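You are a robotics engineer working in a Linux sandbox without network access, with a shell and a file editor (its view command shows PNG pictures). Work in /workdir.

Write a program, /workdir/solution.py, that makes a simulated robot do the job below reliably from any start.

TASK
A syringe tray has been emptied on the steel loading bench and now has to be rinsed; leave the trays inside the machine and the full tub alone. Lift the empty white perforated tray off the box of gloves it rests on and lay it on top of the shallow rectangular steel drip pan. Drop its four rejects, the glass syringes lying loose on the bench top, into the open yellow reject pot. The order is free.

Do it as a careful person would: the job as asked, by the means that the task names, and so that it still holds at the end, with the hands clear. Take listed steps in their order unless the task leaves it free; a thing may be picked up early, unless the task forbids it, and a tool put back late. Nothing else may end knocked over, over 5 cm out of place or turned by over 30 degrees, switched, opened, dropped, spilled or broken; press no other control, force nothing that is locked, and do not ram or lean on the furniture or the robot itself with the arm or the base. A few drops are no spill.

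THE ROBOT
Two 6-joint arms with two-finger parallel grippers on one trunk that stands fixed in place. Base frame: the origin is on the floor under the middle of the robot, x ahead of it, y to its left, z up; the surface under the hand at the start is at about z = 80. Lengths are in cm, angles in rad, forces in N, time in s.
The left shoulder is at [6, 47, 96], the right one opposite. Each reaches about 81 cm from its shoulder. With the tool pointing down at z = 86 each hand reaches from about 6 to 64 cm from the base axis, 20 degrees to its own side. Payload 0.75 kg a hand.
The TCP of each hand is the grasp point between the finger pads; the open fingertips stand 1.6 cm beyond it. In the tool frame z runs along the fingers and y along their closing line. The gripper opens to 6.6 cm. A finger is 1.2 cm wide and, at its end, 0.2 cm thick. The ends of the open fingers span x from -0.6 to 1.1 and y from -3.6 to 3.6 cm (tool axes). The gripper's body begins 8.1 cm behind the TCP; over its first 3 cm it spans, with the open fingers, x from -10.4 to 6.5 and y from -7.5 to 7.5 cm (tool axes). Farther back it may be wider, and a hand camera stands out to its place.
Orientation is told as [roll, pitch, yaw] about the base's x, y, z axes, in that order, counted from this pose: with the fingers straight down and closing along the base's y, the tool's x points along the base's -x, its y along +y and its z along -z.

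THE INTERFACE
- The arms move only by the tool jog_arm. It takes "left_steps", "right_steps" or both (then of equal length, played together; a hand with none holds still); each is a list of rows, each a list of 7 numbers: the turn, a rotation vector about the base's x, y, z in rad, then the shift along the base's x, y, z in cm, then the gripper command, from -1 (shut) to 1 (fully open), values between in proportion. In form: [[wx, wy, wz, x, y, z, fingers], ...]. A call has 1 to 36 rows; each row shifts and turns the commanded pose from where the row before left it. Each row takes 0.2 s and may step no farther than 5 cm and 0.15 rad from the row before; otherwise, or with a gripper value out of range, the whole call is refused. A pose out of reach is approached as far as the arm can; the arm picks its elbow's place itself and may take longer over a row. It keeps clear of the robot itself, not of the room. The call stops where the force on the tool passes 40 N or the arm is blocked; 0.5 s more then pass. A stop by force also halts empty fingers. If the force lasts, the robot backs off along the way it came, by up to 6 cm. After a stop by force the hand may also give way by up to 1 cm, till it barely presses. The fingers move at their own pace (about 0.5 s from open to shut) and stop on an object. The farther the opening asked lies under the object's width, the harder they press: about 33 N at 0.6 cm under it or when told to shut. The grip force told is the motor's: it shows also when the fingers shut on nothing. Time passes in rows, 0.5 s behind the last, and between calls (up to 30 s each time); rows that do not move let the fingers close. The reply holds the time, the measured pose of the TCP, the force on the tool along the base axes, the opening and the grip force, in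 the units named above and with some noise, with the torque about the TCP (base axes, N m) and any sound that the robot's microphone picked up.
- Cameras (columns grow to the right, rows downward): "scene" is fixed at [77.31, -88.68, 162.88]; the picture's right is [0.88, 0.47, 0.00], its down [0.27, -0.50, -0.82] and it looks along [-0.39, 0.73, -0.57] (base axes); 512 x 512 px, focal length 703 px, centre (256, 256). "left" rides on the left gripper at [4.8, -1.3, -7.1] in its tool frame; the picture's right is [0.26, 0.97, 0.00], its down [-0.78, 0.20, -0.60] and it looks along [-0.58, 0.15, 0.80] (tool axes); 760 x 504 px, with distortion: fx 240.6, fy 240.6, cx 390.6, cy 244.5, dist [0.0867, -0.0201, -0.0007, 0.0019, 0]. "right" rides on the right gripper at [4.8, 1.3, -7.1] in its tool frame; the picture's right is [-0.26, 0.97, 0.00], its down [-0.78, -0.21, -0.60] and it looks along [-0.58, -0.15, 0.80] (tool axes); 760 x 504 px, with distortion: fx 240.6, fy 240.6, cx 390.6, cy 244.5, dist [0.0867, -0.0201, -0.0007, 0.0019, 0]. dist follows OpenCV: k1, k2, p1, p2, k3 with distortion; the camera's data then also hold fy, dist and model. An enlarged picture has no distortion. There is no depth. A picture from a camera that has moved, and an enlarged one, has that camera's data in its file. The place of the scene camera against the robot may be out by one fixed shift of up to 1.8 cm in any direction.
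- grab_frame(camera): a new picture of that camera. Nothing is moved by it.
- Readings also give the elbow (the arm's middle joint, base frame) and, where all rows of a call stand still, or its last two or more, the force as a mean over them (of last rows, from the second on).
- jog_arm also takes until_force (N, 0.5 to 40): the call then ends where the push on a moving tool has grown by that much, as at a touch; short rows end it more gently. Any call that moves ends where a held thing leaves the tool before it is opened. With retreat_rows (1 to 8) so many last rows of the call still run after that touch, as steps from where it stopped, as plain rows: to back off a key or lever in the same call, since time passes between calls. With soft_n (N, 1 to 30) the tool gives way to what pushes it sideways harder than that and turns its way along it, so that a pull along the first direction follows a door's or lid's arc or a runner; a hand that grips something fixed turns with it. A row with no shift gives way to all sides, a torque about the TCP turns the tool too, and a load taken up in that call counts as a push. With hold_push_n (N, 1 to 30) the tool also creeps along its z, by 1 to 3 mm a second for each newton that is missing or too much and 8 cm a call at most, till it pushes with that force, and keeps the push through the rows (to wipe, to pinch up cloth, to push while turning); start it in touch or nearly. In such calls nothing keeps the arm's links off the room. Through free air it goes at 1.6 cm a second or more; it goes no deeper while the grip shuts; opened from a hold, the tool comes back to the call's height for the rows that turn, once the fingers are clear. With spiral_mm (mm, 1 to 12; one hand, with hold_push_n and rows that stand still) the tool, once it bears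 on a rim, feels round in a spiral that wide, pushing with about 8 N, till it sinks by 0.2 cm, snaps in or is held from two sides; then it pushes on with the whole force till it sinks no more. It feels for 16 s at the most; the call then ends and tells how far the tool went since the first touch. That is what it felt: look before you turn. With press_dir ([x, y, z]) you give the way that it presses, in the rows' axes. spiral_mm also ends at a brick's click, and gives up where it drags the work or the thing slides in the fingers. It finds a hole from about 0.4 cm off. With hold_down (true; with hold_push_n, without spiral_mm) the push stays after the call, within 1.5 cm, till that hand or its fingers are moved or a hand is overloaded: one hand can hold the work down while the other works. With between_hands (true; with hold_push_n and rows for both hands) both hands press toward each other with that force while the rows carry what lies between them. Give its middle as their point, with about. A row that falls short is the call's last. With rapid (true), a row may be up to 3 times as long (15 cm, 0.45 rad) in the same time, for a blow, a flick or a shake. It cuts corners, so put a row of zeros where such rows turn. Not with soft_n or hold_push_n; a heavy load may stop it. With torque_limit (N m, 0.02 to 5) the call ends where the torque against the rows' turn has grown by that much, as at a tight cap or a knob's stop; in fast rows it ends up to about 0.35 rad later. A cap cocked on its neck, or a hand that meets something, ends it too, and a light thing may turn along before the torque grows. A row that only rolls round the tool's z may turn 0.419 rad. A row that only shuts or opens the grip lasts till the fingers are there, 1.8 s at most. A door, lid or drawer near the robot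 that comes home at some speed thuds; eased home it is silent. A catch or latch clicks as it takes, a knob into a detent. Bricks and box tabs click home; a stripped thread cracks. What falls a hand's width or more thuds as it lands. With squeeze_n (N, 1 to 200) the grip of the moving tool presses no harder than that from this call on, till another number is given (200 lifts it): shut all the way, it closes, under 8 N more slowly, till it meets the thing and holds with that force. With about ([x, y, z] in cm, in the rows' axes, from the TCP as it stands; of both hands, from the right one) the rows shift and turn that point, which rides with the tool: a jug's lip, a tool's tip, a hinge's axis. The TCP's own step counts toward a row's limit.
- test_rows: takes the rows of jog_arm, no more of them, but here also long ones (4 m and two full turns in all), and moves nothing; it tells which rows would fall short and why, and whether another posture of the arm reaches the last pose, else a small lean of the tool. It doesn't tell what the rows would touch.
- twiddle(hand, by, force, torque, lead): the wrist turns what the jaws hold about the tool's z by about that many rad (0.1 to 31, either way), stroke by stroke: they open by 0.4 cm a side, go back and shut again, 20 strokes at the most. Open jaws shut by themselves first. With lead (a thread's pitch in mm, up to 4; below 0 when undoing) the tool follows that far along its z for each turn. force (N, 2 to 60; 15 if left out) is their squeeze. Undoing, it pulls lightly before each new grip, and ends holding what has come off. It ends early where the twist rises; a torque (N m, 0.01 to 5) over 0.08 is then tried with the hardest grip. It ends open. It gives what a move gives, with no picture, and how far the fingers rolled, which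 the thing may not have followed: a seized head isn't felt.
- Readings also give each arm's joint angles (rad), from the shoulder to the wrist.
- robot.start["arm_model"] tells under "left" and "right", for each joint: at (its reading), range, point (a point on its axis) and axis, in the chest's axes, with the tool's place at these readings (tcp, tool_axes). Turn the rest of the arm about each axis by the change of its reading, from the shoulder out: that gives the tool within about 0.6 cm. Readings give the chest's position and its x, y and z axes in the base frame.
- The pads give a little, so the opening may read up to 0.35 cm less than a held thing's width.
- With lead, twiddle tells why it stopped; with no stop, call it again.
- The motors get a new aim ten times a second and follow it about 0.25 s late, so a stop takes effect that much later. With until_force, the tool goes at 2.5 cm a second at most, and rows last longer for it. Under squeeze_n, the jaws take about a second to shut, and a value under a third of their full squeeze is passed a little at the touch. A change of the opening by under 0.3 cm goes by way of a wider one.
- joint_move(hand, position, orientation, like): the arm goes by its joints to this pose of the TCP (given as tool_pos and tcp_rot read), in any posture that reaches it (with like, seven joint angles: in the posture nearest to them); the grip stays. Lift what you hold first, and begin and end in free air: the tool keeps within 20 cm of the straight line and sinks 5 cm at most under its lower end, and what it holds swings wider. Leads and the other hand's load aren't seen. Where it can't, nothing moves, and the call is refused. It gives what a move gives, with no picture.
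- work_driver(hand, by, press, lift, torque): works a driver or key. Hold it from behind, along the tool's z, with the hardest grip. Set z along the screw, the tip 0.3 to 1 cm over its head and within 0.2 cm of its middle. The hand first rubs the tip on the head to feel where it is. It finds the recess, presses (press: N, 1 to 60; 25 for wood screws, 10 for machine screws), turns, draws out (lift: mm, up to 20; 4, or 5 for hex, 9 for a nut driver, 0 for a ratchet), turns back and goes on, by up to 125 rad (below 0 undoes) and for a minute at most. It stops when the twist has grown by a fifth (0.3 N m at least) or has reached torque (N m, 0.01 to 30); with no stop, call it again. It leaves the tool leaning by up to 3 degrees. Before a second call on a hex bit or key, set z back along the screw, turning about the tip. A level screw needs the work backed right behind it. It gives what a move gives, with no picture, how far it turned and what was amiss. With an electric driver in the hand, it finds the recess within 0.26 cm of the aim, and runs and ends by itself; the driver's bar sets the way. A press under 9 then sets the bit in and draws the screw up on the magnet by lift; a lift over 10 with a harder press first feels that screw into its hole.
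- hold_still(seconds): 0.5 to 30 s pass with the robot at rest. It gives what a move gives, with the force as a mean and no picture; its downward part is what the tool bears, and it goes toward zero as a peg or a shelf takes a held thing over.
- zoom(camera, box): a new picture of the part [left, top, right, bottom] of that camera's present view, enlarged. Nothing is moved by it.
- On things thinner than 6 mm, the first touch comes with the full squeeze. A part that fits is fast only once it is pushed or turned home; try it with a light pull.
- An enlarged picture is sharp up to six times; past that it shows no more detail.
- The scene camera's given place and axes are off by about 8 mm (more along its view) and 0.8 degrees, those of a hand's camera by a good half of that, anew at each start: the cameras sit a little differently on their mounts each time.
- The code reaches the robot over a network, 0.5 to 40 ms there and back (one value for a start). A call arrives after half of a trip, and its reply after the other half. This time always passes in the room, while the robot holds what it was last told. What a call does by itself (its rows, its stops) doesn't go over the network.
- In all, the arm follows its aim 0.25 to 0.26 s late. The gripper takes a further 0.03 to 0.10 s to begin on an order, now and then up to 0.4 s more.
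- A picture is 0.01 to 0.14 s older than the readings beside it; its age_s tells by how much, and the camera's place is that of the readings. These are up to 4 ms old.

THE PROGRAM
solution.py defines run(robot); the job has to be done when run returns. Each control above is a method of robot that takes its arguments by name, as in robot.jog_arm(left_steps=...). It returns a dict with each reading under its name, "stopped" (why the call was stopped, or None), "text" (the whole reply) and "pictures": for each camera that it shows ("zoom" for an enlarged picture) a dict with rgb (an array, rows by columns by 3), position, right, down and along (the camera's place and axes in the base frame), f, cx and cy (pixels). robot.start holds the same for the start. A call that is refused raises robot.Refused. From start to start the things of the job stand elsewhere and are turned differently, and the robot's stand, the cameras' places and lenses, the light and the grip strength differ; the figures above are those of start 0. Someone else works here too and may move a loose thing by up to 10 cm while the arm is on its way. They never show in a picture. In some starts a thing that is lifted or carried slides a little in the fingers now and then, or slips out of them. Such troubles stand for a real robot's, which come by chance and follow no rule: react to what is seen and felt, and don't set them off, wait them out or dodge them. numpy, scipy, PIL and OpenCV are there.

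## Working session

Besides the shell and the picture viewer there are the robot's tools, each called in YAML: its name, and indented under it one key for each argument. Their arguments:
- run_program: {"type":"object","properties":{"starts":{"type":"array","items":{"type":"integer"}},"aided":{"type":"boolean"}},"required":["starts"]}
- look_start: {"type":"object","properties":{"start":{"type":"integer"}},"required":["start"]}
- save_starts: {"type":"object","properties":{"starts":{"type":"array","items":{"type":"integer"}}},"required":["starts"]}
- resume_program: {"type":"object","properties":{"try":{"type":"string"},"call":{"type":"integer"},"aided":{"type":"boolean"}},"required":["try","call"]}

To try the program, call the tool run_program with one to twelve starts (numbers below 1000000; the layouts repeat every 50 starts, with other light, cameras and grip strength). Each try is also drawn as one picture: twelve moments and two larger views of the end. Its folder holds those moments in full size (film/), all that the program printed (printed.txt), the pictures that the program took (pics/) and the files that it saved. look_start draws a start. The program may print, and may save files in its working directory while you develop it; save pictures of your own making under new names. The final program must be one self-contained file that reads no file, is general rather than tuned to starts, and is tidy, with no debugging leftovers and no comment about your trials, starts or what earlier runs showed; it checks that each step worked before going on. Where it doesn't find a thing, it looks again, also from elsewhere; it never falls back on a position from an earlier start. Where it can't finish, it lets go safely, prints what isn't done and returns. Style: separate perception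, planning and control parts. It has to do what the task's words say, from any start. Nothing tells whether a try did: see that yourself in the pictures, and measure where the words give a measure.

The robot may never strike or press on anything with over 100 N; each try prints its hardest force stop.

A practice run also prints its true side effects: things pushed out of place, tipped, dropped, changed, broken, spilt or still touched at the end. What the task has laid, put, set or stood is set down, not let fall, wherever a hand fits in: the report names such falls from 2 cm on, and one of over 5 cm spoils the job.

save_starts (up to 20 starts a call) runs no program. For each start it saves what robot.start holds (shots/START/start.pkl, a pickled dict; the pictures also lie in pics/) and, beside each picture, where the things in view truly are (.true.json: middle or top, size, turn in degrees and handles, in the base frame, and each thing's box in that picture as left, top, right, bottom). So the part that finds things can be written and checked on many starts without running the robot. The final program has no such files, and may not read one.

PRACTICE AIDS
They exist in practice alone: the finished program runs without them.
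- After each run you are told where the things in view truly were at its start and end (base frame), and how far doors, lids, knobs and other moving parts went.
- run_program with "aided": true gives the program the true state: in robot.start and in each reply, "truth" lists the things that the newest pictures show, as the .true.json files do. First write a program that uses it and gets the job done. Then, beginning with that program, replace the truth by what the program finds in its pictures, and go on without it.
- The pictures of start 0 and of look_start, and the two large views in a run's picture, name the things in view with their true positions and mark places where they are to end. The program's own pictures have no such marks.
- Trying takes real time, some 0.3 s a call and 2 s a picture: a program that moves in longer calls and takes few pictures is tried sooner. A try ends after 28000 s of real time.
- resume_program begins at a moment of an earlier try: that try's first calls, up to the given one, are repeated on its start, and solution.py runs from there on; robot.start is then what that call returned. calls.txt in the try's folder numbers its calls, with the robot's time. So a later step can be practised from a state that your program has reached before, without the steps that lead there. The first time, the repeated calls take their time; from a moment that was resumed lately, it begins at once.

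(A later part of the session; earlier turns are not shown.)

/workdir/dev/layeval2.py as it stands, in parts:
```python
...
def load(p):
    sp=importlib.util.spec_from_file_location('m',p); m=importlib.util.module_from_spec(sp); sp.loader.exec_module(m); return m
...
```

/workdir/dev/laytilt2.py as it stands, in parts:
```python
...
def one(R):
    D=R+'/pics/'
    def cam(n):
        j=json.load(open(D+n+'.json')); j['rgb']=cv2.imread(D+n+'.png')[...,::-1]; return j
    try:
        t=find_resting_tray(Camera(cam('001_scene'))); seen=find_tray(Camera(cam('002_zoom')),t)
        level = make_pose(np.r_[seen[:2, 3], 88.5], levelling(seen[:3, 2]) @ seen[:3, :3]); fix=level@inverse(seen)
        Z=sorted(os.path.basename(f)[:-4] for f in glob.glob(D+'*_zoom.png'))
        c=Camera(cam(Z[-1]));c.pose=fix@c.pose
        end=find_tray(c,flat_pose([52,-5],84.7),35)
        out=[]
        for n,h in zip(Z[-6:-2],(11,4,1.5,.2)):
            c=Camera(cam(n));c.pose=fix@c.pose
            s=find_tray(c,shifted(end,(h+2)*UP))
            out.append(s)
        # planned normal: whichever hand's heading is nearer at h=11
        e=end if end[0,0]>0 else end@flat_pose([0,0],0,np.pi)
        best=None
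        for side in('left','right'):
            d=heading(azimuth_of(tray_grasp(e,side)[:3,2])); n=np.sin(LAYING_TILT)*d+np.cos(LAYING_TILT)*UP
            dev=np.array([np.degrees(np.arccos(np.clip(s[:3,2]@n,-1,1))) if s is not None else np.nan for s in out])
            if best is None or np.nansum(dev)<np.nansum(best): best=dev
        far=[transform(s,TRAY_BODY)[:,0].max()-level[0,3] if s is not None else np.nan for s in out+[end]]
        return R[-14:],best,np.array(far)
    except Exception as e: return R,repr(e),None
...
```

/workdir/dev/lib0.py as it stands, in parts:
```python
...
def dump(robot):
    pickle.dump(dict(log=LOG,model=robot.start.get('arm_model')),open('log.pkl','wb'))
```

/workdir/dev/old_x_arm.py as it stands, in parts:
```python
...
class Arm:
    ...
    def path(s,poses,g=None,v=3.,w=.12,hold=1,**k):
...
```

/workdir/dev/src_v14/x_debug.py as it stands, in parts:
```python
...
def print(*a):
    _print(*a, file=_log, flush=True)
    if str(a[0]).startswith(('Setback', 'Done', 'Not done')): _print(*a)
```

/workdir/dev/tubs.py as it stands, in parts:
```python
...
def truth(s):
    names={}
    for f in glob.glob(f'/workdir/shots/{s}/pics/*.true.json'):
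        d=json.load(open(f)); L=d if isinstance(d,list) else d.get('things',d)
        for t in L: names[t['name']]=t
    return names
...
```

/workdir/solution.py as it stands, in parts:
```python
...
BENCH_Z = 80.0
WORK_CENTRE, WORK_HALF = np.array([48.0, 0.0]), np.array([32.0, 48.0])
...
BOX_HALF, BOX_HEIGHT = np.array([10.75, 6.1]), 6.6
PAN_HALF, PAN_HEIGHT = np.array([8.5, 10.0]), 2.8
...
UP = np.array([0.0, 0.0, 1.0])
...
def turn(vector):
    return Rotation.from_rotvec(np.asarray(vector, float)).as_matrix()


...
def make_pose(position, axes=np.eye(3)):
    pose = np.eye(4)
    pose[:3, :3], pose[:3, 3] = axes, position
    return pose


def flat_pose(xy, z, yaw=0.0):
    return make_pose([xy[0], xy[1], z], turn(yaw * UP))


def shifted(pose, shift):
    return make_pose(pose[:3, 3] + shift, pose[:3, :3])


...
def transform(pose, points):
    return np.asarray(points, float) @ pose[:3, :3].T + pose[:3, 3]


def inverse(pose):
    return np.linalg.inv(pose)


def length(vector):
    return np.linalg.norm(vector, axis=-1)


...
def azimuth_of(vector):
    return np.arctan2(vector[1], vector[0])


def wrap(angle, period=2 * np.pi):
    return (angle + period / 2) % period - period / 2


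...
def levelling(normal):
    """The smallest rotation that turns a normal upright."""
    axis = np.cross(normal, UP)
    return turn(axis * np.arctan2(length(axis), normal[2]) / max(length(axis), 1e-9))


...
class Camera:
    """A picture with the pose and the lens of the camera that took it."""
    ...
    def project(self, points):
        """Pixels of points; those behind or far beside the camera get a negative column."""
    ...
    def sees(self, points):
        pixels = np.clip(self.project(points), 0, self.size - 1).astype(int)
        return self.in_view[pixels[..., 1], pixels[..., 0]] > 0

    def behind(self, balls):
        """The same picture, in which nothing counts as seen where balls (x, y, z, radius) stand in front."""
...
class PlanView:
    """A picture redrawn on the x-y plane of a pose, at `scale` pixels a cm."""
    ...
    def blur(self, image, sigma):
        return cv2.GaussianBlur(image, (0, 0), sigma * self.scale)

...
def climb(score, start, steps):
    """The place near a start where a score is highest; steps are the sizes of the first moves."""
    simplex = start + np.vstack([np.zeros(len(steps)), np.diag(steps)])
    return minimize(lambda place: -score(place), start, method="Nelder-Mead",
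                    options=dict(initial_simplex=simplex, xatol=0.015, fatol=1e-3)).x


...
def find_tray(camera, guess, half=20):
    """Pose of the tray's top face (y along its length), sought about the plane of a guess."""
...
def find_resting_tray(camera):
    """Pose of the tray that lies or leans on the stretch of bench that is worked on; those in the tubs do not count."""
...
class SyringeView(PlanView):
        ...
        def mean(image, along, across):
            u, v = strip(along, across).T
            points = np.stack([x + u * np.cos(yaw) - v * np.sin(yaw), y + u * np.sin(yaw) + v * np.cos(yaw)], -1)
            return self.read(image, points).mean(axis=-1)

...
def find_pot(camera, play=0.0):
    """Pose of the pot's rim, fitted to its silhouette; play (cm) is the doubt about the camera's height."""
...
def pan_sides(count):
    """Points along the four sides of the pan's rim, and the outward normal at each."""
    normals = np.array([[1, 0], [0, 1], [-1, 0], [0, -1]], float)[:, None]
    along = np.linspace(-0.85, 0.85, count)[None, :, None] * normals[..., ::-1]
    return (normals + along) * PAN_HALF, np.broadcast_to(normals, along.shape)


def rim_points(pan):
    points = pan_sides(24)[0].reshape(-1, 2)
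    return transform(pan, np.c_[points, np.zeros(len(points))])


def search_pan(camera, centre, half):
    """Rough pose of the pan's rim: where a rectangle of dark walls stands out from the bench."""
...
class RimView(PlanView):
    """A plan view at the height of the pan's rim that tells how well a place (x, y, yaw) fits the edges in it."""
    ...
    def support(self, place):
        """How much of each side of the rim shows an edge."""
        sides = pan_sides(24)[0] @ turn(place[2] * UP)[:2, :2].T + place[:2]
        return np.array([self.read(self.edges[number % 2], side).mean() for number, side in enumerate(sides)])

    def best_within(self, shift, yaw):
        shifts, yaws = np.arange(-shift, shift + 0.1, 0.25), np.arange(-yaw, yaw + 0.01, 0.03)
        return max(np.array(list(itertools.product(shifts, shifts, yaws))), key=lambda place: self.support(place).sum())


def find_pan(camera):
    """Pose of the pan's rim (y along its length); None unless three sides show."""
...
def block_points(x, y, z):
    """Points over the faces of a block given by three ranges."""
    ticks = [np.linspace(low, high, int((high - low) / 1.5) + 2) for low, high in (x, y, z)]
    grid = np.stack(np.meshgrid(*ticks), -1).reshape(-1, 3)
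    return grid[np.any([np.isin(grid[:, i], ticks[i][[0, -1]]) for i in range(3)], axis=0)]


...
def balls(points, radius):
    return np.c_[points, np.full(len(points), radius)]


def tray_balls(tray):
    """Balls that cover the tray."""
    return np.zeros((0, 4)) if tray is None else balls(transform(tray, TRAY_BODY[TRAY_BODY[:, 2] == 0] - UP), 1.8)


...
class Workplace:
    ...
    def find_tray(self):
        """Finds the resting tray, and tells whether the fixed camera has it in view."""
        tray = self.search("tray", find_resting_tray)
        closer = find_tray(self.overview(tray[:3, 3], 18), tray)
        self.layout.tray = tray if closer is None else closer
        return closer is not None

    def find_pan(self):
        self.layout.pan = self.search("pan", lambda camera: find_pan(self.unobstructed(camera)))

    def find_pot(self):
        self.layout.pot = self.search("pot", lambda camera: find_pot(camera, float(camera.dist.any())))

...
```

View /workdir/runs/040_start6029/film.png

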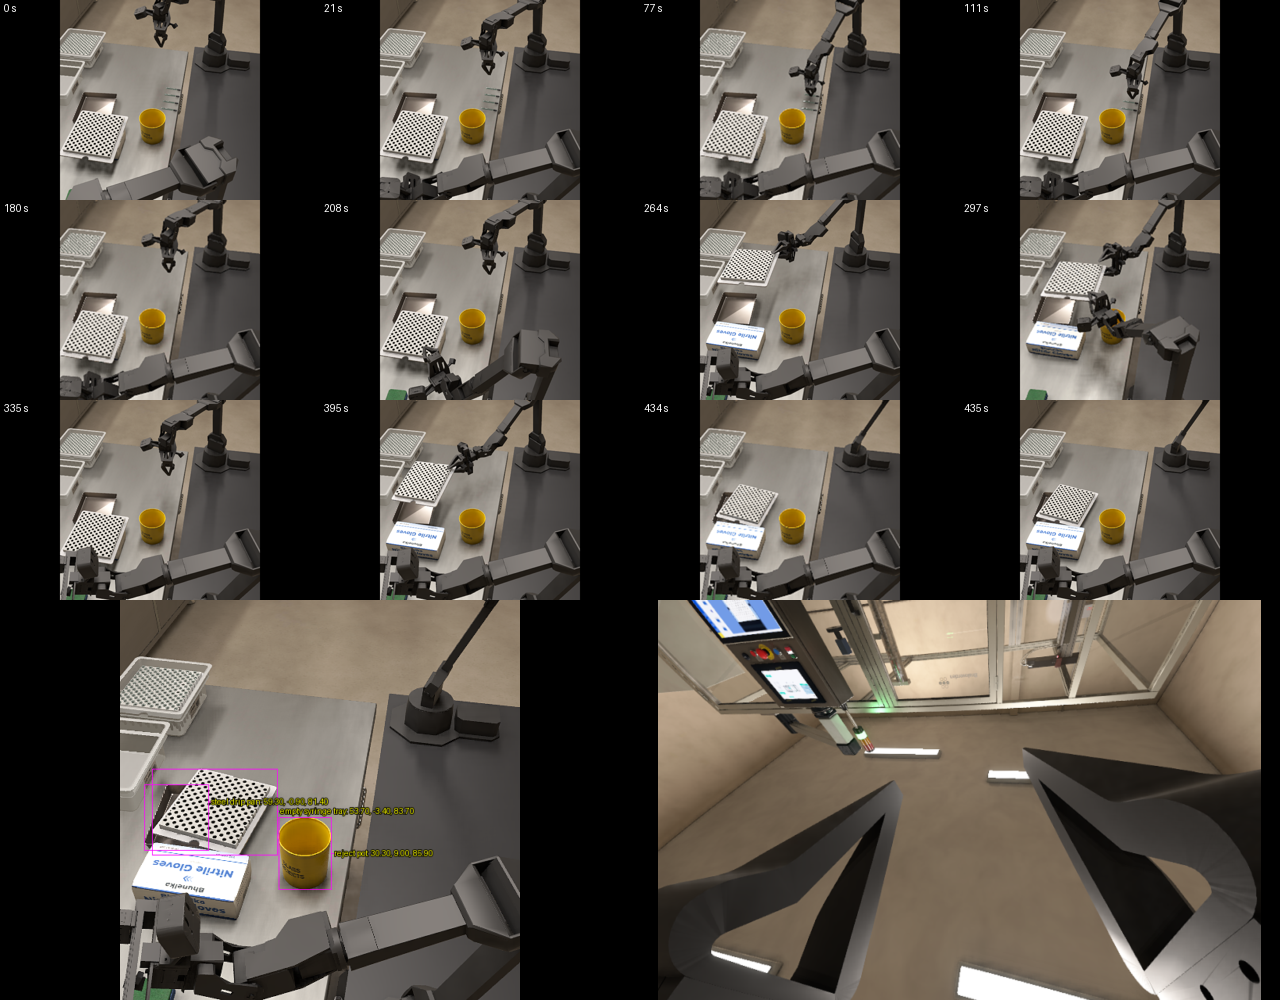

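```bash
cd /workdir/dev; cat src/f_pan.py src/e_pot.py; ls ../runs/040_start6029/pics/*_scene.png | xargs -n1 basename | tr '\n' ' '; ls ../runs/040_start6029/pics/*.png | xargs -n1 basename | tail -50 | tr '\n' ' '
```

```text
def pan_sides(count):
    """Points along the four sides of the pan's rim, and the outward normal at each."""
    normals = np.array([[1, 0], [0, 1], [-1, 0], [0, -1]], float)[:, None]
    along = np.linspace(-0.85, 0.85, count)[None, :, None] * normals[..., ::-1]
    return (normals + along) * PAN_HALF, np.broadcast_to(normals, along.shape)


def rim_points(pan):
    points = pan_sides(24)[0].reshape(-1, 2)
    return transform(pan, np.c_[points, np.zeros(len(points))])


def search_pan(camera, centre, half):
    """Rough pose of the pan's rim: where a rectangle of dark walls stands out from the bench."""
    scale, border, levels = 2, 16, []
    for height in (PAN_HEIGHT / 2, PAN_HEIGHT, 0):
        view = PlanView(camera, flat_pose(centre, BENCH_Z + height), np.asarray(half) + border, 3 * scale)
        level = np.where(view.seen, np.log(view.blur(view.grey, 0.25) + 20), np.nan)
        levels.append(level[::3, ::3])

    def around(level, offset):
        col, row = np.round((offset + border) * scale).astype(int)
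        return level[row:row + len(level) - 2 * border * scale, col:col + level.shape[1] - 2 * border * scale]

    best = (-np.inf,)
    for yaw in np.arange(0, np.pi, np.pi / 45):
        sides = []
        for points, normals in zip(*[part @ turn(yaw * UP)[:2, :2].T for part in pan_sides(8)]):
            steps = [np.maximum(around(levels[1], p + 0.8 * n), around(levels[2], p + 1.2 * n))
                     - around(levels[0], p - 0.3 * n) for p, n in zip(points, normals)]
            sides.append(np.nan_to_num(np.clip(steps, -0.2, 0.4)).mean(axis=0))
        score = np.mean(sides, axis=0)
        row, col = np.unravel_index(np.argmax(score), score.shape)
        if score[row, col] > best[0]:
            middle = centre[:2] + np.array([col, row]) / scale - half
            best = score[row, col], flat_pose(middle, BENCH_Z + PAN_HEIGHT, yaw)
    return best


class RimView(PlanView):
    """A plan view at the height of the pan's rim that tells how well a place (x, y, yaw) fits the edges in it."""

    def __init__(self, camera, rim):
        super().__init__(camera, rim, 14, 10)
        self.edges = []
        for axis, sigmas in ((1, (0.8, 4)), (0, (4, 0.8))):
            level = cv2.GaussianBlur(np.log(self.grey + 20), (0, 0), sigmas[0], sigmaY=sigmas[1])
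            slope = np.abs(np.gradient(level, axis=axis)) * self.scale
            self.edges.append((self.blur(np.minimum(slope, 0.8) / 0.8, 0.12) * self.seen).astype(np.float32))

    def support(self, place):
        """How much of each side of the rim shows an edge."""
        sides = pan_sides(24)[0] @ turn(place[2] * UP)[:2, :2].T + place[:2]
        return np.array([self.read(self.edges[number % 2], side).mean() for number, side in enumerate(sides)])

    def best_within(self, shift, yaw):
        shifts, yaws = np.arange(-shift, shift + 0.1, 0.25), np.arange(-yaw, yaw + 0.01, 0.03)
        return max(np.array(list(itertools.product(shifts, shifts, yaws))), key=lambda place: self.support(place).sum())


def find_pan(camera):
    """Pose of the pan's rim (y along its length); None unless three sides show."""
    contrast, rough = search_pan(camera, WORK_CENTRE, WORK_HALF - 8)
    if contrast < 0.18:
        return None
    view = RimView(camera, rough)
    place = climb(lambda place: view.support(place).sum(), view.best_within(1.5, 0.09), [0.15, 0.15, 0.015])
    support = view.support(place)
    print('      pan fit', round(contrast, 2), support)  #dbg
    return rough @ flat_pose(place[:2], 0, place[2]) if np.sort(support)[1] > 0.3 and support.mean() > 0.45 else None


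def pan_shows(camera, pan):
    """Whether the rim shows at a known pose wherever it is in sight, on a long and a short side at least."""
    view = RimView(camera, pan)
    support, in_sight = view.support(view.best_within(0.25, 0)), camera.sees(rim_points(pan)).mean()
    print('      pan shows', support, support.mean() / max(in_sight, 0.01))  #dbg
    return min(support[::2].max(), support[1::2].max()) > 0.15 and support.mean() > 0.63 * in_sight


def yellow_outline(camera):
    """Pixels on the outline of the largest patch of strong yellow, with its cut-off parts; None if there is none."""
    red, green, blue = cv2.GaussianBlur(camera.rgb, (0, 0), 0.8).transpose(2, 0, 1)
    yellow = (green - blue > 0.45 * (green + 20)) & (green > 0.55 * red) & (green < 1.1 * red)
    mask = cv2.morphologyEx(yellow.astype(np.uint8), cv2.MORPH_OPEN, np.ones((3, 3), np.uint8))
    outlines = cv2.findContours(mask, cv2.RETR_EXTERNAL, cv2.CHAIN_APPROX_NONE)[0]
    largest = max(outlines, key=cv2.contourArea, default=None)
    if largest is None or cv2.contourArea(largest) < 400:
        return None
    area, tree = cv2.contourArea(largest), cKDTree(largest[:, 0])
    return np.vstack([part[:, 0] + 0.5 for part in outlines
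                      if cv2.contourArea(part) > 0.05 * area and tree.query(part[:, 0])[0].min() < 0.5 * np.sqrt(area)])


def find_pot(camera, play=0.0):
    """Pose of the pot's rim, fitted to its silhouette; play (cm) is the doubt about the camera's height."""
    outline = yellow_outline(camera)
    if outline is None:
        return None
    eye, rays = camera.pose[:3, 3], camera.rays(outline)
    sight = rays.mean(axis=0) / length(rays.mean(axis=0))
    facing = levelling(sight)
    around = np.array([heading(angle) for angle in np.linspace(0, 2 * np.pi, 72, endpoint=False)])
    model = np.vstack([around * POT_RADIUS, around * POT_FOOT_RADIUS - POT_HEIGHT * UP])

    def extent(lines):
        lines = lines @ facing.T
        return (lines / np.maximum(lines[:, 2:], 1e-3)) @ around.T

    def pose_at(step):
        lean = turn(0.05 * play * np.r_[step[3:], 0])
        return make_pose([step[0], step[1], BENCH_Z + POT_HEIGHT + play * step[2]], lean)

    def overhang(step):
        rim = pose_at(step)
        return (extent(transform(rim, model) - eye).max(axis=0) - seen) * length(rim[:3, 3] - eye)

    def misfit(step):
        # Something in front of the pot can only make its silhouette smaller.
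        gaps = overhang(step)
        return np.r_[np.where(gaps > 0, 0.3 * np.tanh(gaps / 0.3), gaps), 0.3 * step[2:]]

    seen = extent(rays).max(axis=0)
    if sight[2] > -0.1:
        return None
    starts = [eye + sight * (BENCH_Z + height - eye[2]) / sight[2] for height in (3, 7, 11)]
    fit = min((least_squares(misfit, np.r_[start[:2], 0, 0, 0]) for start in starts), key=lambda fit: fit.cost)
    gaps = overhang(fit.x)
    if np.mean(np.abs(gaps) < 0.3) < 0.45 or gaps.min() < -0.8:
        return None
    return make_pose(pose_at(fit.x)[:3, 3])


000_scene.png 001_scene.png 003_scene.png 004_scene.png 008_scene.png 012_scene.png 015_scene.png 018_scene.png 036_scene.png 039_scene.png 047_scene.png 050_scene.png 068_scene.png 071_scene.png 079_scene.png 082_scene.png 096_scene.png 099_scene.png 107_scene.png 109_scene.png 123_scene.png 127_scene.png 135_scene.png 137_scene.png 139_scene.png 140_scene.png 143_scene.png 144_scene.png 149_scene.png 168_scene.png 182_scene.png 185_scene.png 188_scene.png 191_scene.png 196_scene.png 221_scene.png 223_scene.png 224_scene.png 228_scene.png 229_scene.png 232_scene.png 251_scene.png 264_scene.png 267_scene.png 270_scene.png 273_scene.png 276_scene.png 292_scene.png 182_scene.png 184_zoom.png 185_scene.png 187_zoom.png 188_scene.png 190_zoom.png 191_scene.png 193_zoom.png 195_zoom.png 196_scene.png 197_left.png 202_zoom.png 208_zoom.png 213_zoom.png 215_zoom.png 221_scene.png 222_zoom.png 223_scene.png 224_scene.png 227_right.png 228_scene.png 229_scene.png 231_zoom.png 232_scene.png 233_left.png 239_zoom.png 241_zoom.png 243_zoom.png 245_zoom.png 250_zoom.png 251_scene.png 252_right.png 257_zoom.png 261_zoom.png 263_zoom.png 264_scene.png 266_zoom.png 267_scene.png 269_zoom.png 270_scene.png 272_zoom.png 273_scene.png 275_zoom.png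 276_scene.png 278_zoom.png 280_zoom.png 282_zoom.png 287_zoom.png 292_scene.png 293_zoom.png 
```

```bash
cd /workdir/dev; cat > pan29.py <<'EOF'
import json,sys,glob,numpy as np,cv2
sys.path.insert(0,'/workdir'); sys.dont_write_bytecode=True
from solution import *
np.set_printoptions(precision=2,suppress=True)
D=sys.argv[1]+'/pics/'
def cam(n):
    j=json.load(open(D+n+'.json')); j['rgb']=cv2.imread(D+n+'.png')[...,::-1]; return j
t=find_resting_tray(Camera(cam('001_scene'))); seen=find_tray(Camera(cam('002_zoom')),t)
level = make_pose(np.r_[seen[:2, 3], 88.5], levelling(seen[:3, 2]) @ seen[:3, :3]); fix=level@inverse(seen)
print('tray',level[:3,3])
ims=[]
for n in sys.argv[2:]:
    c=Camera(cam(n))
    if 'scene' in n or 'zoom' in n: c.pose=fix@c.pose
    tr=find_tray(c,flat_pose([50,0],100),40); tr=find_resting_tray(c) if tr is None else tr
    c2=c.behind(tray_balls(tr))
    contrast,rough=search_pan(c2,WORK_CENTRE,WORK_HALF-8)
    view=RimView(c2,rough); place = climb(lambda place: view.support(place).sum(), view.best_within(1.5, 0.09), [0.15, 0.15, 0.015])
    p=rough@flat_pose(place[:2],0,place[2])
    print(n,round(contrast,2),rough[:2,3],p[:2,3],round(np.degrees(azimuth_of(p[:3,0]))),view.support(place),find_pan(c2) is not None)
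    im=np.ascontiguousarray(c.rgb[...,::-1].astype(np.uint8)); uv=c.project(rim_points(p)); m=uv.mean(0); k=3
    im=cv2.resize(im,None,fx=k,fy=k,interpolation=cv2.INTER_CUBIC)
    for q in uv: cv2.circle(im,(int(q[0]*k),int(q[1]*k)),1,(0,0,255),-1)
    im=cv2.getRectSubPix(im,(500,500),(float(m[0]*k),float(m[1]*k))); cv2.putText(im,n,(3,15),0,.6,(0,255,255),2); ims.append(im)
while len(ims)%3: ims.append(0*ims[0])
cv2.imwrite('m.png',np.vstack([np.hstack(ims[i:i+3]) for i in range(0,len(ims),3)]))
EOF
python3 pan29.py ../runs/040_start6029 004_scene 143_scene 185_scene 188_scene 191_scene 223_scene 227_right 270_scene 273_scene; sed -n '1,14p;140,150p' ../runs/040_start6029/calls.txt | cut -c1-120
```

```text
tray [54.15 17.38 88.5 ]
004_scene 0.22 [31.  5.] [31.26  4.15] 0 [0.19 0.21 0.86 0.53] False
143_scene 0.23 [31.   4.5] [31.3   4.81] 0 [0.19 0.31 0.89 0.3 ] False
185_scene 0.34 [60.5 -2.5] [59.96 -3.16] 96 [0.09 0.24 0.85 0.92] False
188_scene 0.32 [60.5 -2.5] [59.96 -3.16] 96 [0.09 0.19 0.84 0.92] False
191_scene 0.32 [60.5 -2. ] [59.66 -0.45] 95 [0.79 0.28 0.28 0.91] False
223_scene 0.23 [31.  5.] [31.3   4.81] 0 [0.2  0.3  0.88 0.28] False
227_right 0.28 [56.5 -2. ] [55.54 -1.84] 2 [0.48 0.1  0.55 0.95] True
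270_scene 0.32 [60.5 -2.5] [59.96 -3.15] 96 [0.09 0.18 0.84 0.92] False
273_scene 0.32 [60.5 -2.5] [59.96 -3.09] 96 [0.09 0.22 0.85 0.93] False
1 0.1 s grab_frame
2 0.5 s zoom
3 0.8 s grab_frame
4 0.9 s grab_frame
5 7.2 s jog_arm
6 12.2 s jog_arm
7 12.2 s grab_frame
8 18.5 s jog_arm
9 18.5 s grab_frame
10 18.6 s grab_frame
11 20.8 s jog_arm
12 20.8 s grab_frame
13 20.8 s grab_frame
14 30.3 s jog_arm
140 225.1 s jog_arm
141 225.1 s zoom
142 230.8 s jog_arm
143 232.6 s joint_move
144 239.2 s jog_arm
145 239.2 s zoom
146 239.6 s grab_frame
147 239.7 s grab_frame
148 242.2 s jog_arm
149 243.7 s jog_arm
150 245.2 s jog_arm
```

View /workdir/dev/m.png

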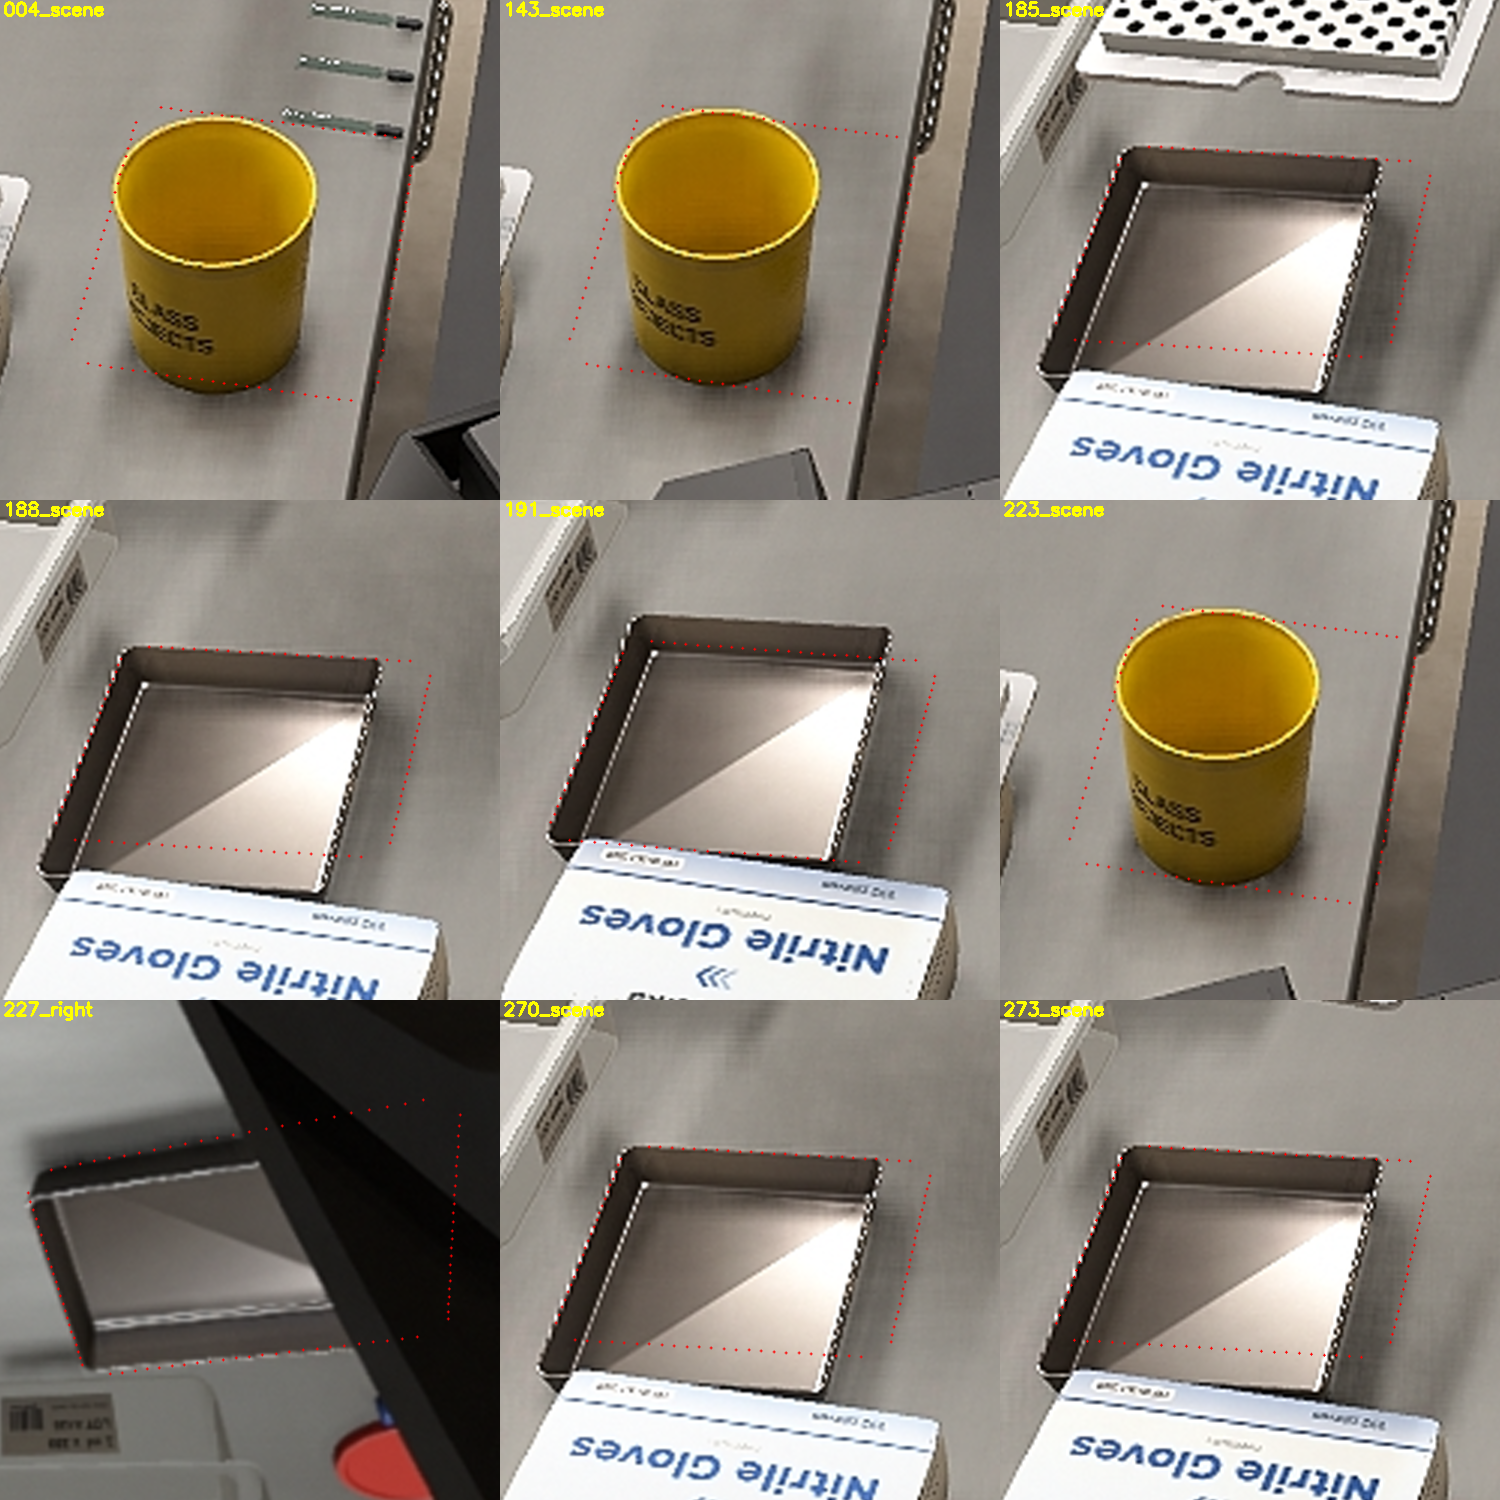

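```bash
cd /workdir/dev; ls ../runs/040_start6029; ls ../runs | wc -l; ls ../runs/*/pics/*_scene.png | wc -l; nproc; cat ../runs/040_start6029/pics/185_scene.json; ls ../runs | tr '\n' ' '
```

```text
calls.txt
film
film.png
pics
printed.txt
solution.py
209
5807
2
{"position": [16.46, 83.05, 174.16], "right": [-0.9857, -0.1687, 0.0], "down": [-0.1164, 0.6803, -0.7236], "along": [0.1221, -0.7132, -0.6902], "f": 703.4, "cx": 256.0, "cy": 256.0, "age_s": 0.113}002_start1 004_start0 005_start2 006_start2 007_start2 008_start8 009_start2 010_start2 011_start2 012_start2 013_start0 013_start1 013_start3 013_start4 014_start10 014_start11 014_start12 014_start5 014_start6 014_start7 014_start8 014_start9 015_start7 016_start11 016_start13 016_start14 016_start15 016_start16 016_start17 016_start18 016_start19 016_start20 016_start21 016_start6 016_start7 017_start1022 017_start1023 017_start1024 017_start1025 017_start1026 017_start1027 017_start1028 017_start1029 017_start1030 017_start1031 017_start1032 017_start6 018_start1022 018_start1024 018_start1025 018_start1026 018_start1027 018_start1029 018_start1031 018_start1032 018_start33 018_start34 018_start35 018_start6 019_start2000 019_start2001 019_start2002 019_start2003 019_start2004 019_start2005 019_start2007 019_start2008 019_start36 019_start37 019_start38 019_start39 020_start2005 020_start2009 020_start2010 020_start2011 020_start2012 020_start2013 020_start2014 020_start2015 020_start2016 020_start2017 020_start2018 020_start38 021_start2005 021_start2009 021_start2010 021_start2011 021_start2012 021_start2013 021_start2014 021_start2015 021_start2016 021_start2017 021_start2018 021_start38 022_start2005 022_start2009 022_start2010 022_start2011 022_start2013 022_start38 023_start2009 023_start2011 023_start38 024_start2019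 024_start2020 024_start2021 024_start2022 024_start2023 024_start2024 024_start2025 024_start2026 024_start2027 024_start2028 024_start2029 024_start2030 025_start2021 025_start2022 025_start2024 025_start2031 025_start2032 025_start2033 025_start2034 025_start2035 025_start2036 025_start2037 025_start2038 025_start2039 026_start3000 026_start3001 026_start3002 026_start3003 026_start3004 026_start3005 026_start3006 026_start3007 026_start3008 026_start3035 026_start3038 026_start3039 027_start3035 028_start3009 028_start3010 028_start3011 028_start3012 028_start3013 028_start3014 028_start3015 028_start3016 028_start3017 028_start3018 028_start3035 028_start38 029_start3015 030_start3015 031_start3015 032_start3015 032_start3019 032_start3020 033_start3021 033_start3022 033_start3023 033_start3024 033_start3025 033_start3026 033_start3027 033_start3028 033_start3029 033_start3030 033_start3031 033_start3032 034_start40 034_start41 034_start42 034_start43 034_start44 034_start45 034_start46 034_start47 034_start48 034_start49 035_start46 036_start46 038_start3046 038_start46 039_start4003 039_start4004 039_start4012 039_start4017 039_start4021 039_start4027 039_start4029 039_start4031 039_start4043 039_start4046 039_start5031 039_start5046 040_start4027 040_start5046 040_start6003 040_start6004 040_start6017 040_start6021 040_start6027 040_start6029 040_start6031 040_start6043 040_start6046 040_start6049 
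```

```bash
cd /workdir/dev; cat > pandata.py <<'EOF'
import json,sys,glob,os,pickle,numpy as np,cv2
sys.path.insert(0,'/workdir'); sys.dont_write_bytecode=True
from solution import *
from multiprocessing import Pool
from tubs import truth
def load(p):
    j=json.load(open(p[:-4]+'.json')); j['rgb']=cv2.imread(p)[...,::-1]; return Camera(j)
def one(R):
    cv2.setNumThreads(1)
    s=int(R.split('start')[1]); T=truth(s%50)
    S=sorted(glob.glob(R+'/pics/*_scene.png')); Z=sorted(glob.glob(R+'/pics/*_zoom.png'))
    if len(S)<8 or not Z: return []
    t=find_resting_tray(load(S[0]))
    if t is None: return []
    seen=find_tray(load(Z[0]),t); seen=t if seen is None or length(seen[:3,3]-t[:3,3])>2 else seen
    level=make_pose(np.r_[seen[:2,3],88.5],levelling(seen[:3,2])@seen[:3,:3]); fix=level@inverse(seen)
    true_tray=flat_pose(T['empty syringe tray']['centre'],88.5,0); 
    lv=level if level[0,0]>0 else level@flat_pose([0,0],0,np.pi)
    M=lv@inverse(true_tray)
    pan=M@flat_pose(T['steel drip pan']['centre'],82.8,np.radians(T['steel drip pan']['yaw']-90))
    out=[]
    for k,p in enumerate([S[0],S[5]]+S[-8:-1]):
        c=load(p); c.pose=fix@c.pose
        tr=level
        if k>=2:
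            tr=find_resting_tray(c)
            if tr is not None and tr[2,3]<90: continue
            tr=find_tray(c,flat_pose([50,0],100),45)
            if tr is None or tr[2,3]<90: continue
        out.append(dict(path=p,fix=fix,tray=tr,box=shifted(level,-1.9*UP),pot=find_pot(c),pan=pan,kind=min(k,2),start=s))
    return out
if __name__=='__main__':
    runs={}
    for R in sorted(glob.glob('/workdir/runs/0*')):
        if int(os.path.basename(R)[:3])>=14: runs[int(R.split('start')[1])]=R
    with Pool(2) as p: D=sum(p.map(one,list(runs.values())),[])
    pickle.dump(D,open('pandata.pkl','wb')); print(len(runs),len(D),np.bincount([d['kind'] for d in D]))
EOF
export OMP_NUM_THREADS=1 OPENBLAS_NUM_THREADS=1; time python3 pandata.py
```

```text
Still running in the background as job /tmp/bash_jobs.1000/cc072d353964 (pid 12939).
```

```bash
cd /workdir/dev; cat /tmp/bash_jobs.1000/cc072d353964/stdout /tmp/bash_jobs.1000/cc072d353964/stderr; cat > pancand.py <<'EOF'
import sys,pickle,numpy as np,cv2
sys.path.insert(0,'/workdir'); sys.dont_write_bytecode=True
from solution import *
import solution as S
from multiprocessing import Pool
from pandata import load
def search(camera, centre, half):
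    scale, border, levels = 2, 16, []
    for height in (PAN_HEIGHT / 2, PAN_HEIGHT, 0):
        view = PlanView(camera, flat_pose(centre, BENCH_Z + height), np.asarray(half) + border, 3 * scale)
        level = np.where(view.seen, np.log(view.blur(view.grey, 0.25) + 20), np.nan)
        levels.append(level[::3, ::3])
    def around(level, offset):
        col, row = np.round((offset + border) * scale).astype(int)
        return level[row:row + len(level) - 2 * border * scale, col:col + level.shape[1] - 2 * border * scale]
    found=[]
    for yaw in np.arange(0, np.pi, np.pi / 45):
        sides = []
        for points, normals in zip(*[part @ turn(yaw * UP)[:2, :2].T for part in pan_sides(8)]):
            steps = [np.maximum(around(levels[1], p + 0.8 * n), around(levels[2], p + 1.2 * n))
                     - around(levels[0], p - 0.3 * n) for p, n in zip(points, normals)]
            sides.append(np.nan_to_num(np.clip(steps, -0.2, 0.4)).mean(axis=0))
        score = np.mean(sides, axis=0)
        row, col = np.unravel_index(np.argmax(score), score.shape)
        found.append((score[row,col],flat_pose(centre[:2] + np.array([col, row]) / scale - half,BENCH_Z+PAN_HEIGHT,yaw)))
    sc=np.array([f[0] for f in found])
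    top=sc>=np.max([np.roll(sc,k) for k in range(-4,5)],axis=0)
    return [found[i] for i in np.argsort(-sc) if top[i]][:3]
def covers(d):
    box=block_points(BOX_HALF[0]*np.array([-1,1])*(1-1/BOX_HALF[0]),BOX_HALF[1]*np.array([-1,1])*(1-1/BOX_HALF[1]),(-BOX_HEIGHT+1,-1))
    B=[tray_balls(d['tray']),balls(transform(d['box'],box),1.3)]
    if d['pot'] is not None: B.append(balls(d['pot'][:3,3]-np.outer([2,5,8],UP),5.5))
    return np.vstack(B)
def one(d):
    cv2.setNumThreads(1)
    c=load(d['path']); c.pose=d['fix']@c.pose
    old=find_pan(c.behind(tray_balls(d['tray'])))
    c=c.behind(covers(d)); out=[]
    for contrast,rough in search(c,WORK_CENTRE,WORK_HALF-8):
        if contrast<0.12: continue
        view=RimView(c,rough); place=climb(lambda p: view.support(p).sum(), view.best_within(1.5,0.09),[.15,.15,.015])
        p=rough@flat_pose(place[:2],0,place[2])
        out.append((contrast,p,view.support(place),c.sees(rim_points(p)).reshape(4,-1).mean(1)))
    return dict(d,old=old,cands=out,sight=c.sees(rim_points(d['pan'])).reshape(4,-1).mean(1))
if __name__=='__main__':
    D=pickle.load(open('pandata.pkl','rb'))
    with Pool(2) as p: R=p.map(one,D,4)
    pickle.dump(R,open('pancand.pkl','wb'))
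EOF
export OMP_NUM_THREADS=1 OPENBLAS_NUM_THREADS=1; time python3 pancand.py
```

```text
143 720 [143 143 434]

real	10m33.284s
user	18m25.916s
sys	1m24.972s
Still running in the background as job /tmp/bash_jobs.1000/f55553a0e1b3 (pid 12979).
```

```bash
cd /workdir/dev; tail -4 /tmp/bash_jobs.1000/f55553a0e1b3/stderr; cat > paneval.py <<'EOF'
import sys,pickle,numpy as np
sys.path.insert(0,'/workdir'); sys.dont_write_bytecode=True
from solution import *
np.set_printoptions(precision=2,suppress=True,linewidth=200)
R=pickle.load(open('pancand.pkl','rb'))
def err(p,t): return length(p[:2,3]-t[:2,3]),abs(np.degrees(wrap(azimuth_of(p[:3,0])-azimuth_of(t[:3,0]),np.pi)))
def ok(p,t): e=err(p,t); return e[0]<1.6 and e[1]<6
def ruleA(r):
    c=[c for c in r['cands'] if c[0]>0.18 and np.sort(c[2])[1]>0.3 and c[2].mean()>0.45]
    return max(c,key=lambda c:c[2].mean()+c[0])[1] if c else None
def ruleB(r,a=0.12,b=0.25,e=0.66):
    c=[c for c in r['cands'] if c[0]>a and np.sort(c[2])[1]>b and c[2].mean()>e*c[3].mean()]
    return max(c,key=lambda c:c[2].mean()+c[0])[1] if c else None
if __name__=='__main__':
  for name,rule in (('old',lambda r:r['old']),('A',ruleA),('B',ruleB),('B2',lambda r:ruleB(r,.15,.25,.6)),('B3',lambda r:ruleB(r,.15,.2,.7))):
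    for kind in range(3):
        rr=[r for r in R if r['kind']==kind]; P=[rule(r) for r in rr]
        good=sum(p is not None and ok(p,r['pan']) for p,r in zip(P,rr)); none=sum(p is None for p in P)
        print(name,kind,len(rr),'good',good,'none',none,'bad',len(rr)-good-none,[ (r['path'][14:].replace('/pics/','/').replace('_scene.png',''),np.round(err(p,r['pan']),1).tolist()) for p,r in zip(P,rr) if p is not None and not ok(p,r['pan'])][:12])
EOF
python3 paneval.py
```

```text
real	15m12.476s
user	28m18.550s
sys	1m30.618s
old 0 143 good 138 none 4 bad 1 [('040_start6021/000', [0.7, 89.7])]
old 1 143 good 136 none 5 bad 2 [('033_start3029/013', [33.9, 5.7]), ('040_start6021/012', [1.8, 89.8])]
old 2 434 good 106 none 290 bad 38 [('014_start12/183', [31.7, 44.8]), ('014_start9/163', [48.6, 62.4]), ('014_start9/167', [48.6, 62.3]), ('019_start2000/199', [51.1, 19.6]), ('019_start2000/200', [51.1, 19.5]), ('022_start2005/047', [1.2, 6.7]), ('019_start36/169', [2.2, 89.5]), ('023_start2009/152', [47.7, 28.7]), ('023_start2009/175', [47.7, 28.7]), ('023_start2009/187', [47.7, 28.6]), ('021_start2012/043', [1.9, 0.3]), ('021_start2012/044', [1.9, 0.0])]
A 0 143 good 141 none 1 bad 1 [('018_start1029/000', [2.0, 89.8])]
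A 1 143 good 139 none 2 bad 2 [('018_start1029/012', [2.0, 89.9]), ('026_start3005/012', [24.2, 83.7])]
A 2 434 good 130 none 279 bad 25 [('014_start12/183', [33.7, 44.7]), ('016_start13/188', [28.5, 60.9]), ('018_start1031/173', [1.1, 89.2]), ('018_start1031/174', [1.1, 89.3]), ('019_start2000/199', [47.9, 41.0]), ('019_start2000/200', [48.0, 41.3]), ('022_start2005/047', [1.2, 6.7]), ('019_start36/190', [1.8, 0.3]), ('019_start36/196', [1.8, 0.3]), ('023_start2011/140', [3.8, 89.7]), ('021_start2012/043', [1.9, 0.3]), ('021_start2012/044', [1.9, 0.0])]
B 0 143 good 139 none 3 bad 1 [('018_start1029/000', [2.0, 89.8])]
B 1 143 good 138 none 4 bad 1 [('018_start1029/012', [2.0, 89.9])]
B 2 434 good 145 none 277 bad 12 [('016_start14/184', [2.0, 0.3]), ('019_start36/190', [1.8, 0.3]), ('019_start36/196', [1.8, 0.3]), ('021_start2012/043', [1.9, 0.3]), ('021_start2012/044', [1.9, 0.0]), ('028_start3035/223', [1.7, 0.5]), ('028_start3035/224', [1.7, 0.4]), ('026_start3038/163', [8.6, 0.2]), ('033_start3024/161', [2.7, 0.6]), ('038_start3046/188', [1.0, 7.7]), ('040_start6021/173', [2.0, 0.7]), ('040_start6021/200', [0.8, 87.1])]
B2 0 143 good 140 none 2 bad 1 [('018_start1029/000', [2.0, 89.8])]
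B2 1 143 good 139 none 3 bad 1 [('018_start1029/012', [2.0, 89.9])]
B2 2 434 good 146 none 275 bad 13 [('016_start14/184', [2.0, 0.3]), ('019_start36/190', [1.8, 0.3]), ('019_start36/196', [1.8, 0.3]), ('021_start2012/043', [1.9, 0.3]), ('021_start2012/044', [1.9, 0.0]), ('026_start3005/157', [2.8, 89.4]), ('028_start3035/223', [1.7, 0.5]), ('028_start3035/224', [1.7, 0.4]), ('026_start3038/163', [8.6, 0.2]), ('033_start3024/161', [2.7, 0.6]), ('038_start3046/188', [1.0, 7.7]), ('040_start6021/173', [2.0, 0.7])]
B3 0 143 good 138 none 4 bad 1 [('018_start1029/000', [2.0, 89.8])]
B3 1 143 good 137 none 5 bad 1 [('018_start1029/012', [2.0, 89.9])]
B3 2 434 good 150 none 270 bad 14 [('016_start14/181', [2.0, 0.2]), ('016_start14/184', [2.0, 0.3]), ('019_start36/190', [1.8, 0.3]), ('019_start36/196', [1.8, 0.3]), ('021_start2012/043', [1.9, 0.3]), ('021_start2012/044', [1.9, 0.0]), ('028_start3035/223', [1.7, 0.5]), ('028_start3035/224', [1.7, 0.4]), ('026_start3038/163', [8.6, 0.2]), ('026_start3038/177', [8.6, 1.2]), ('026_start3038/178', [8.6, 1.1]), ('033_start3024/161', [2.7, 0.6])]
```

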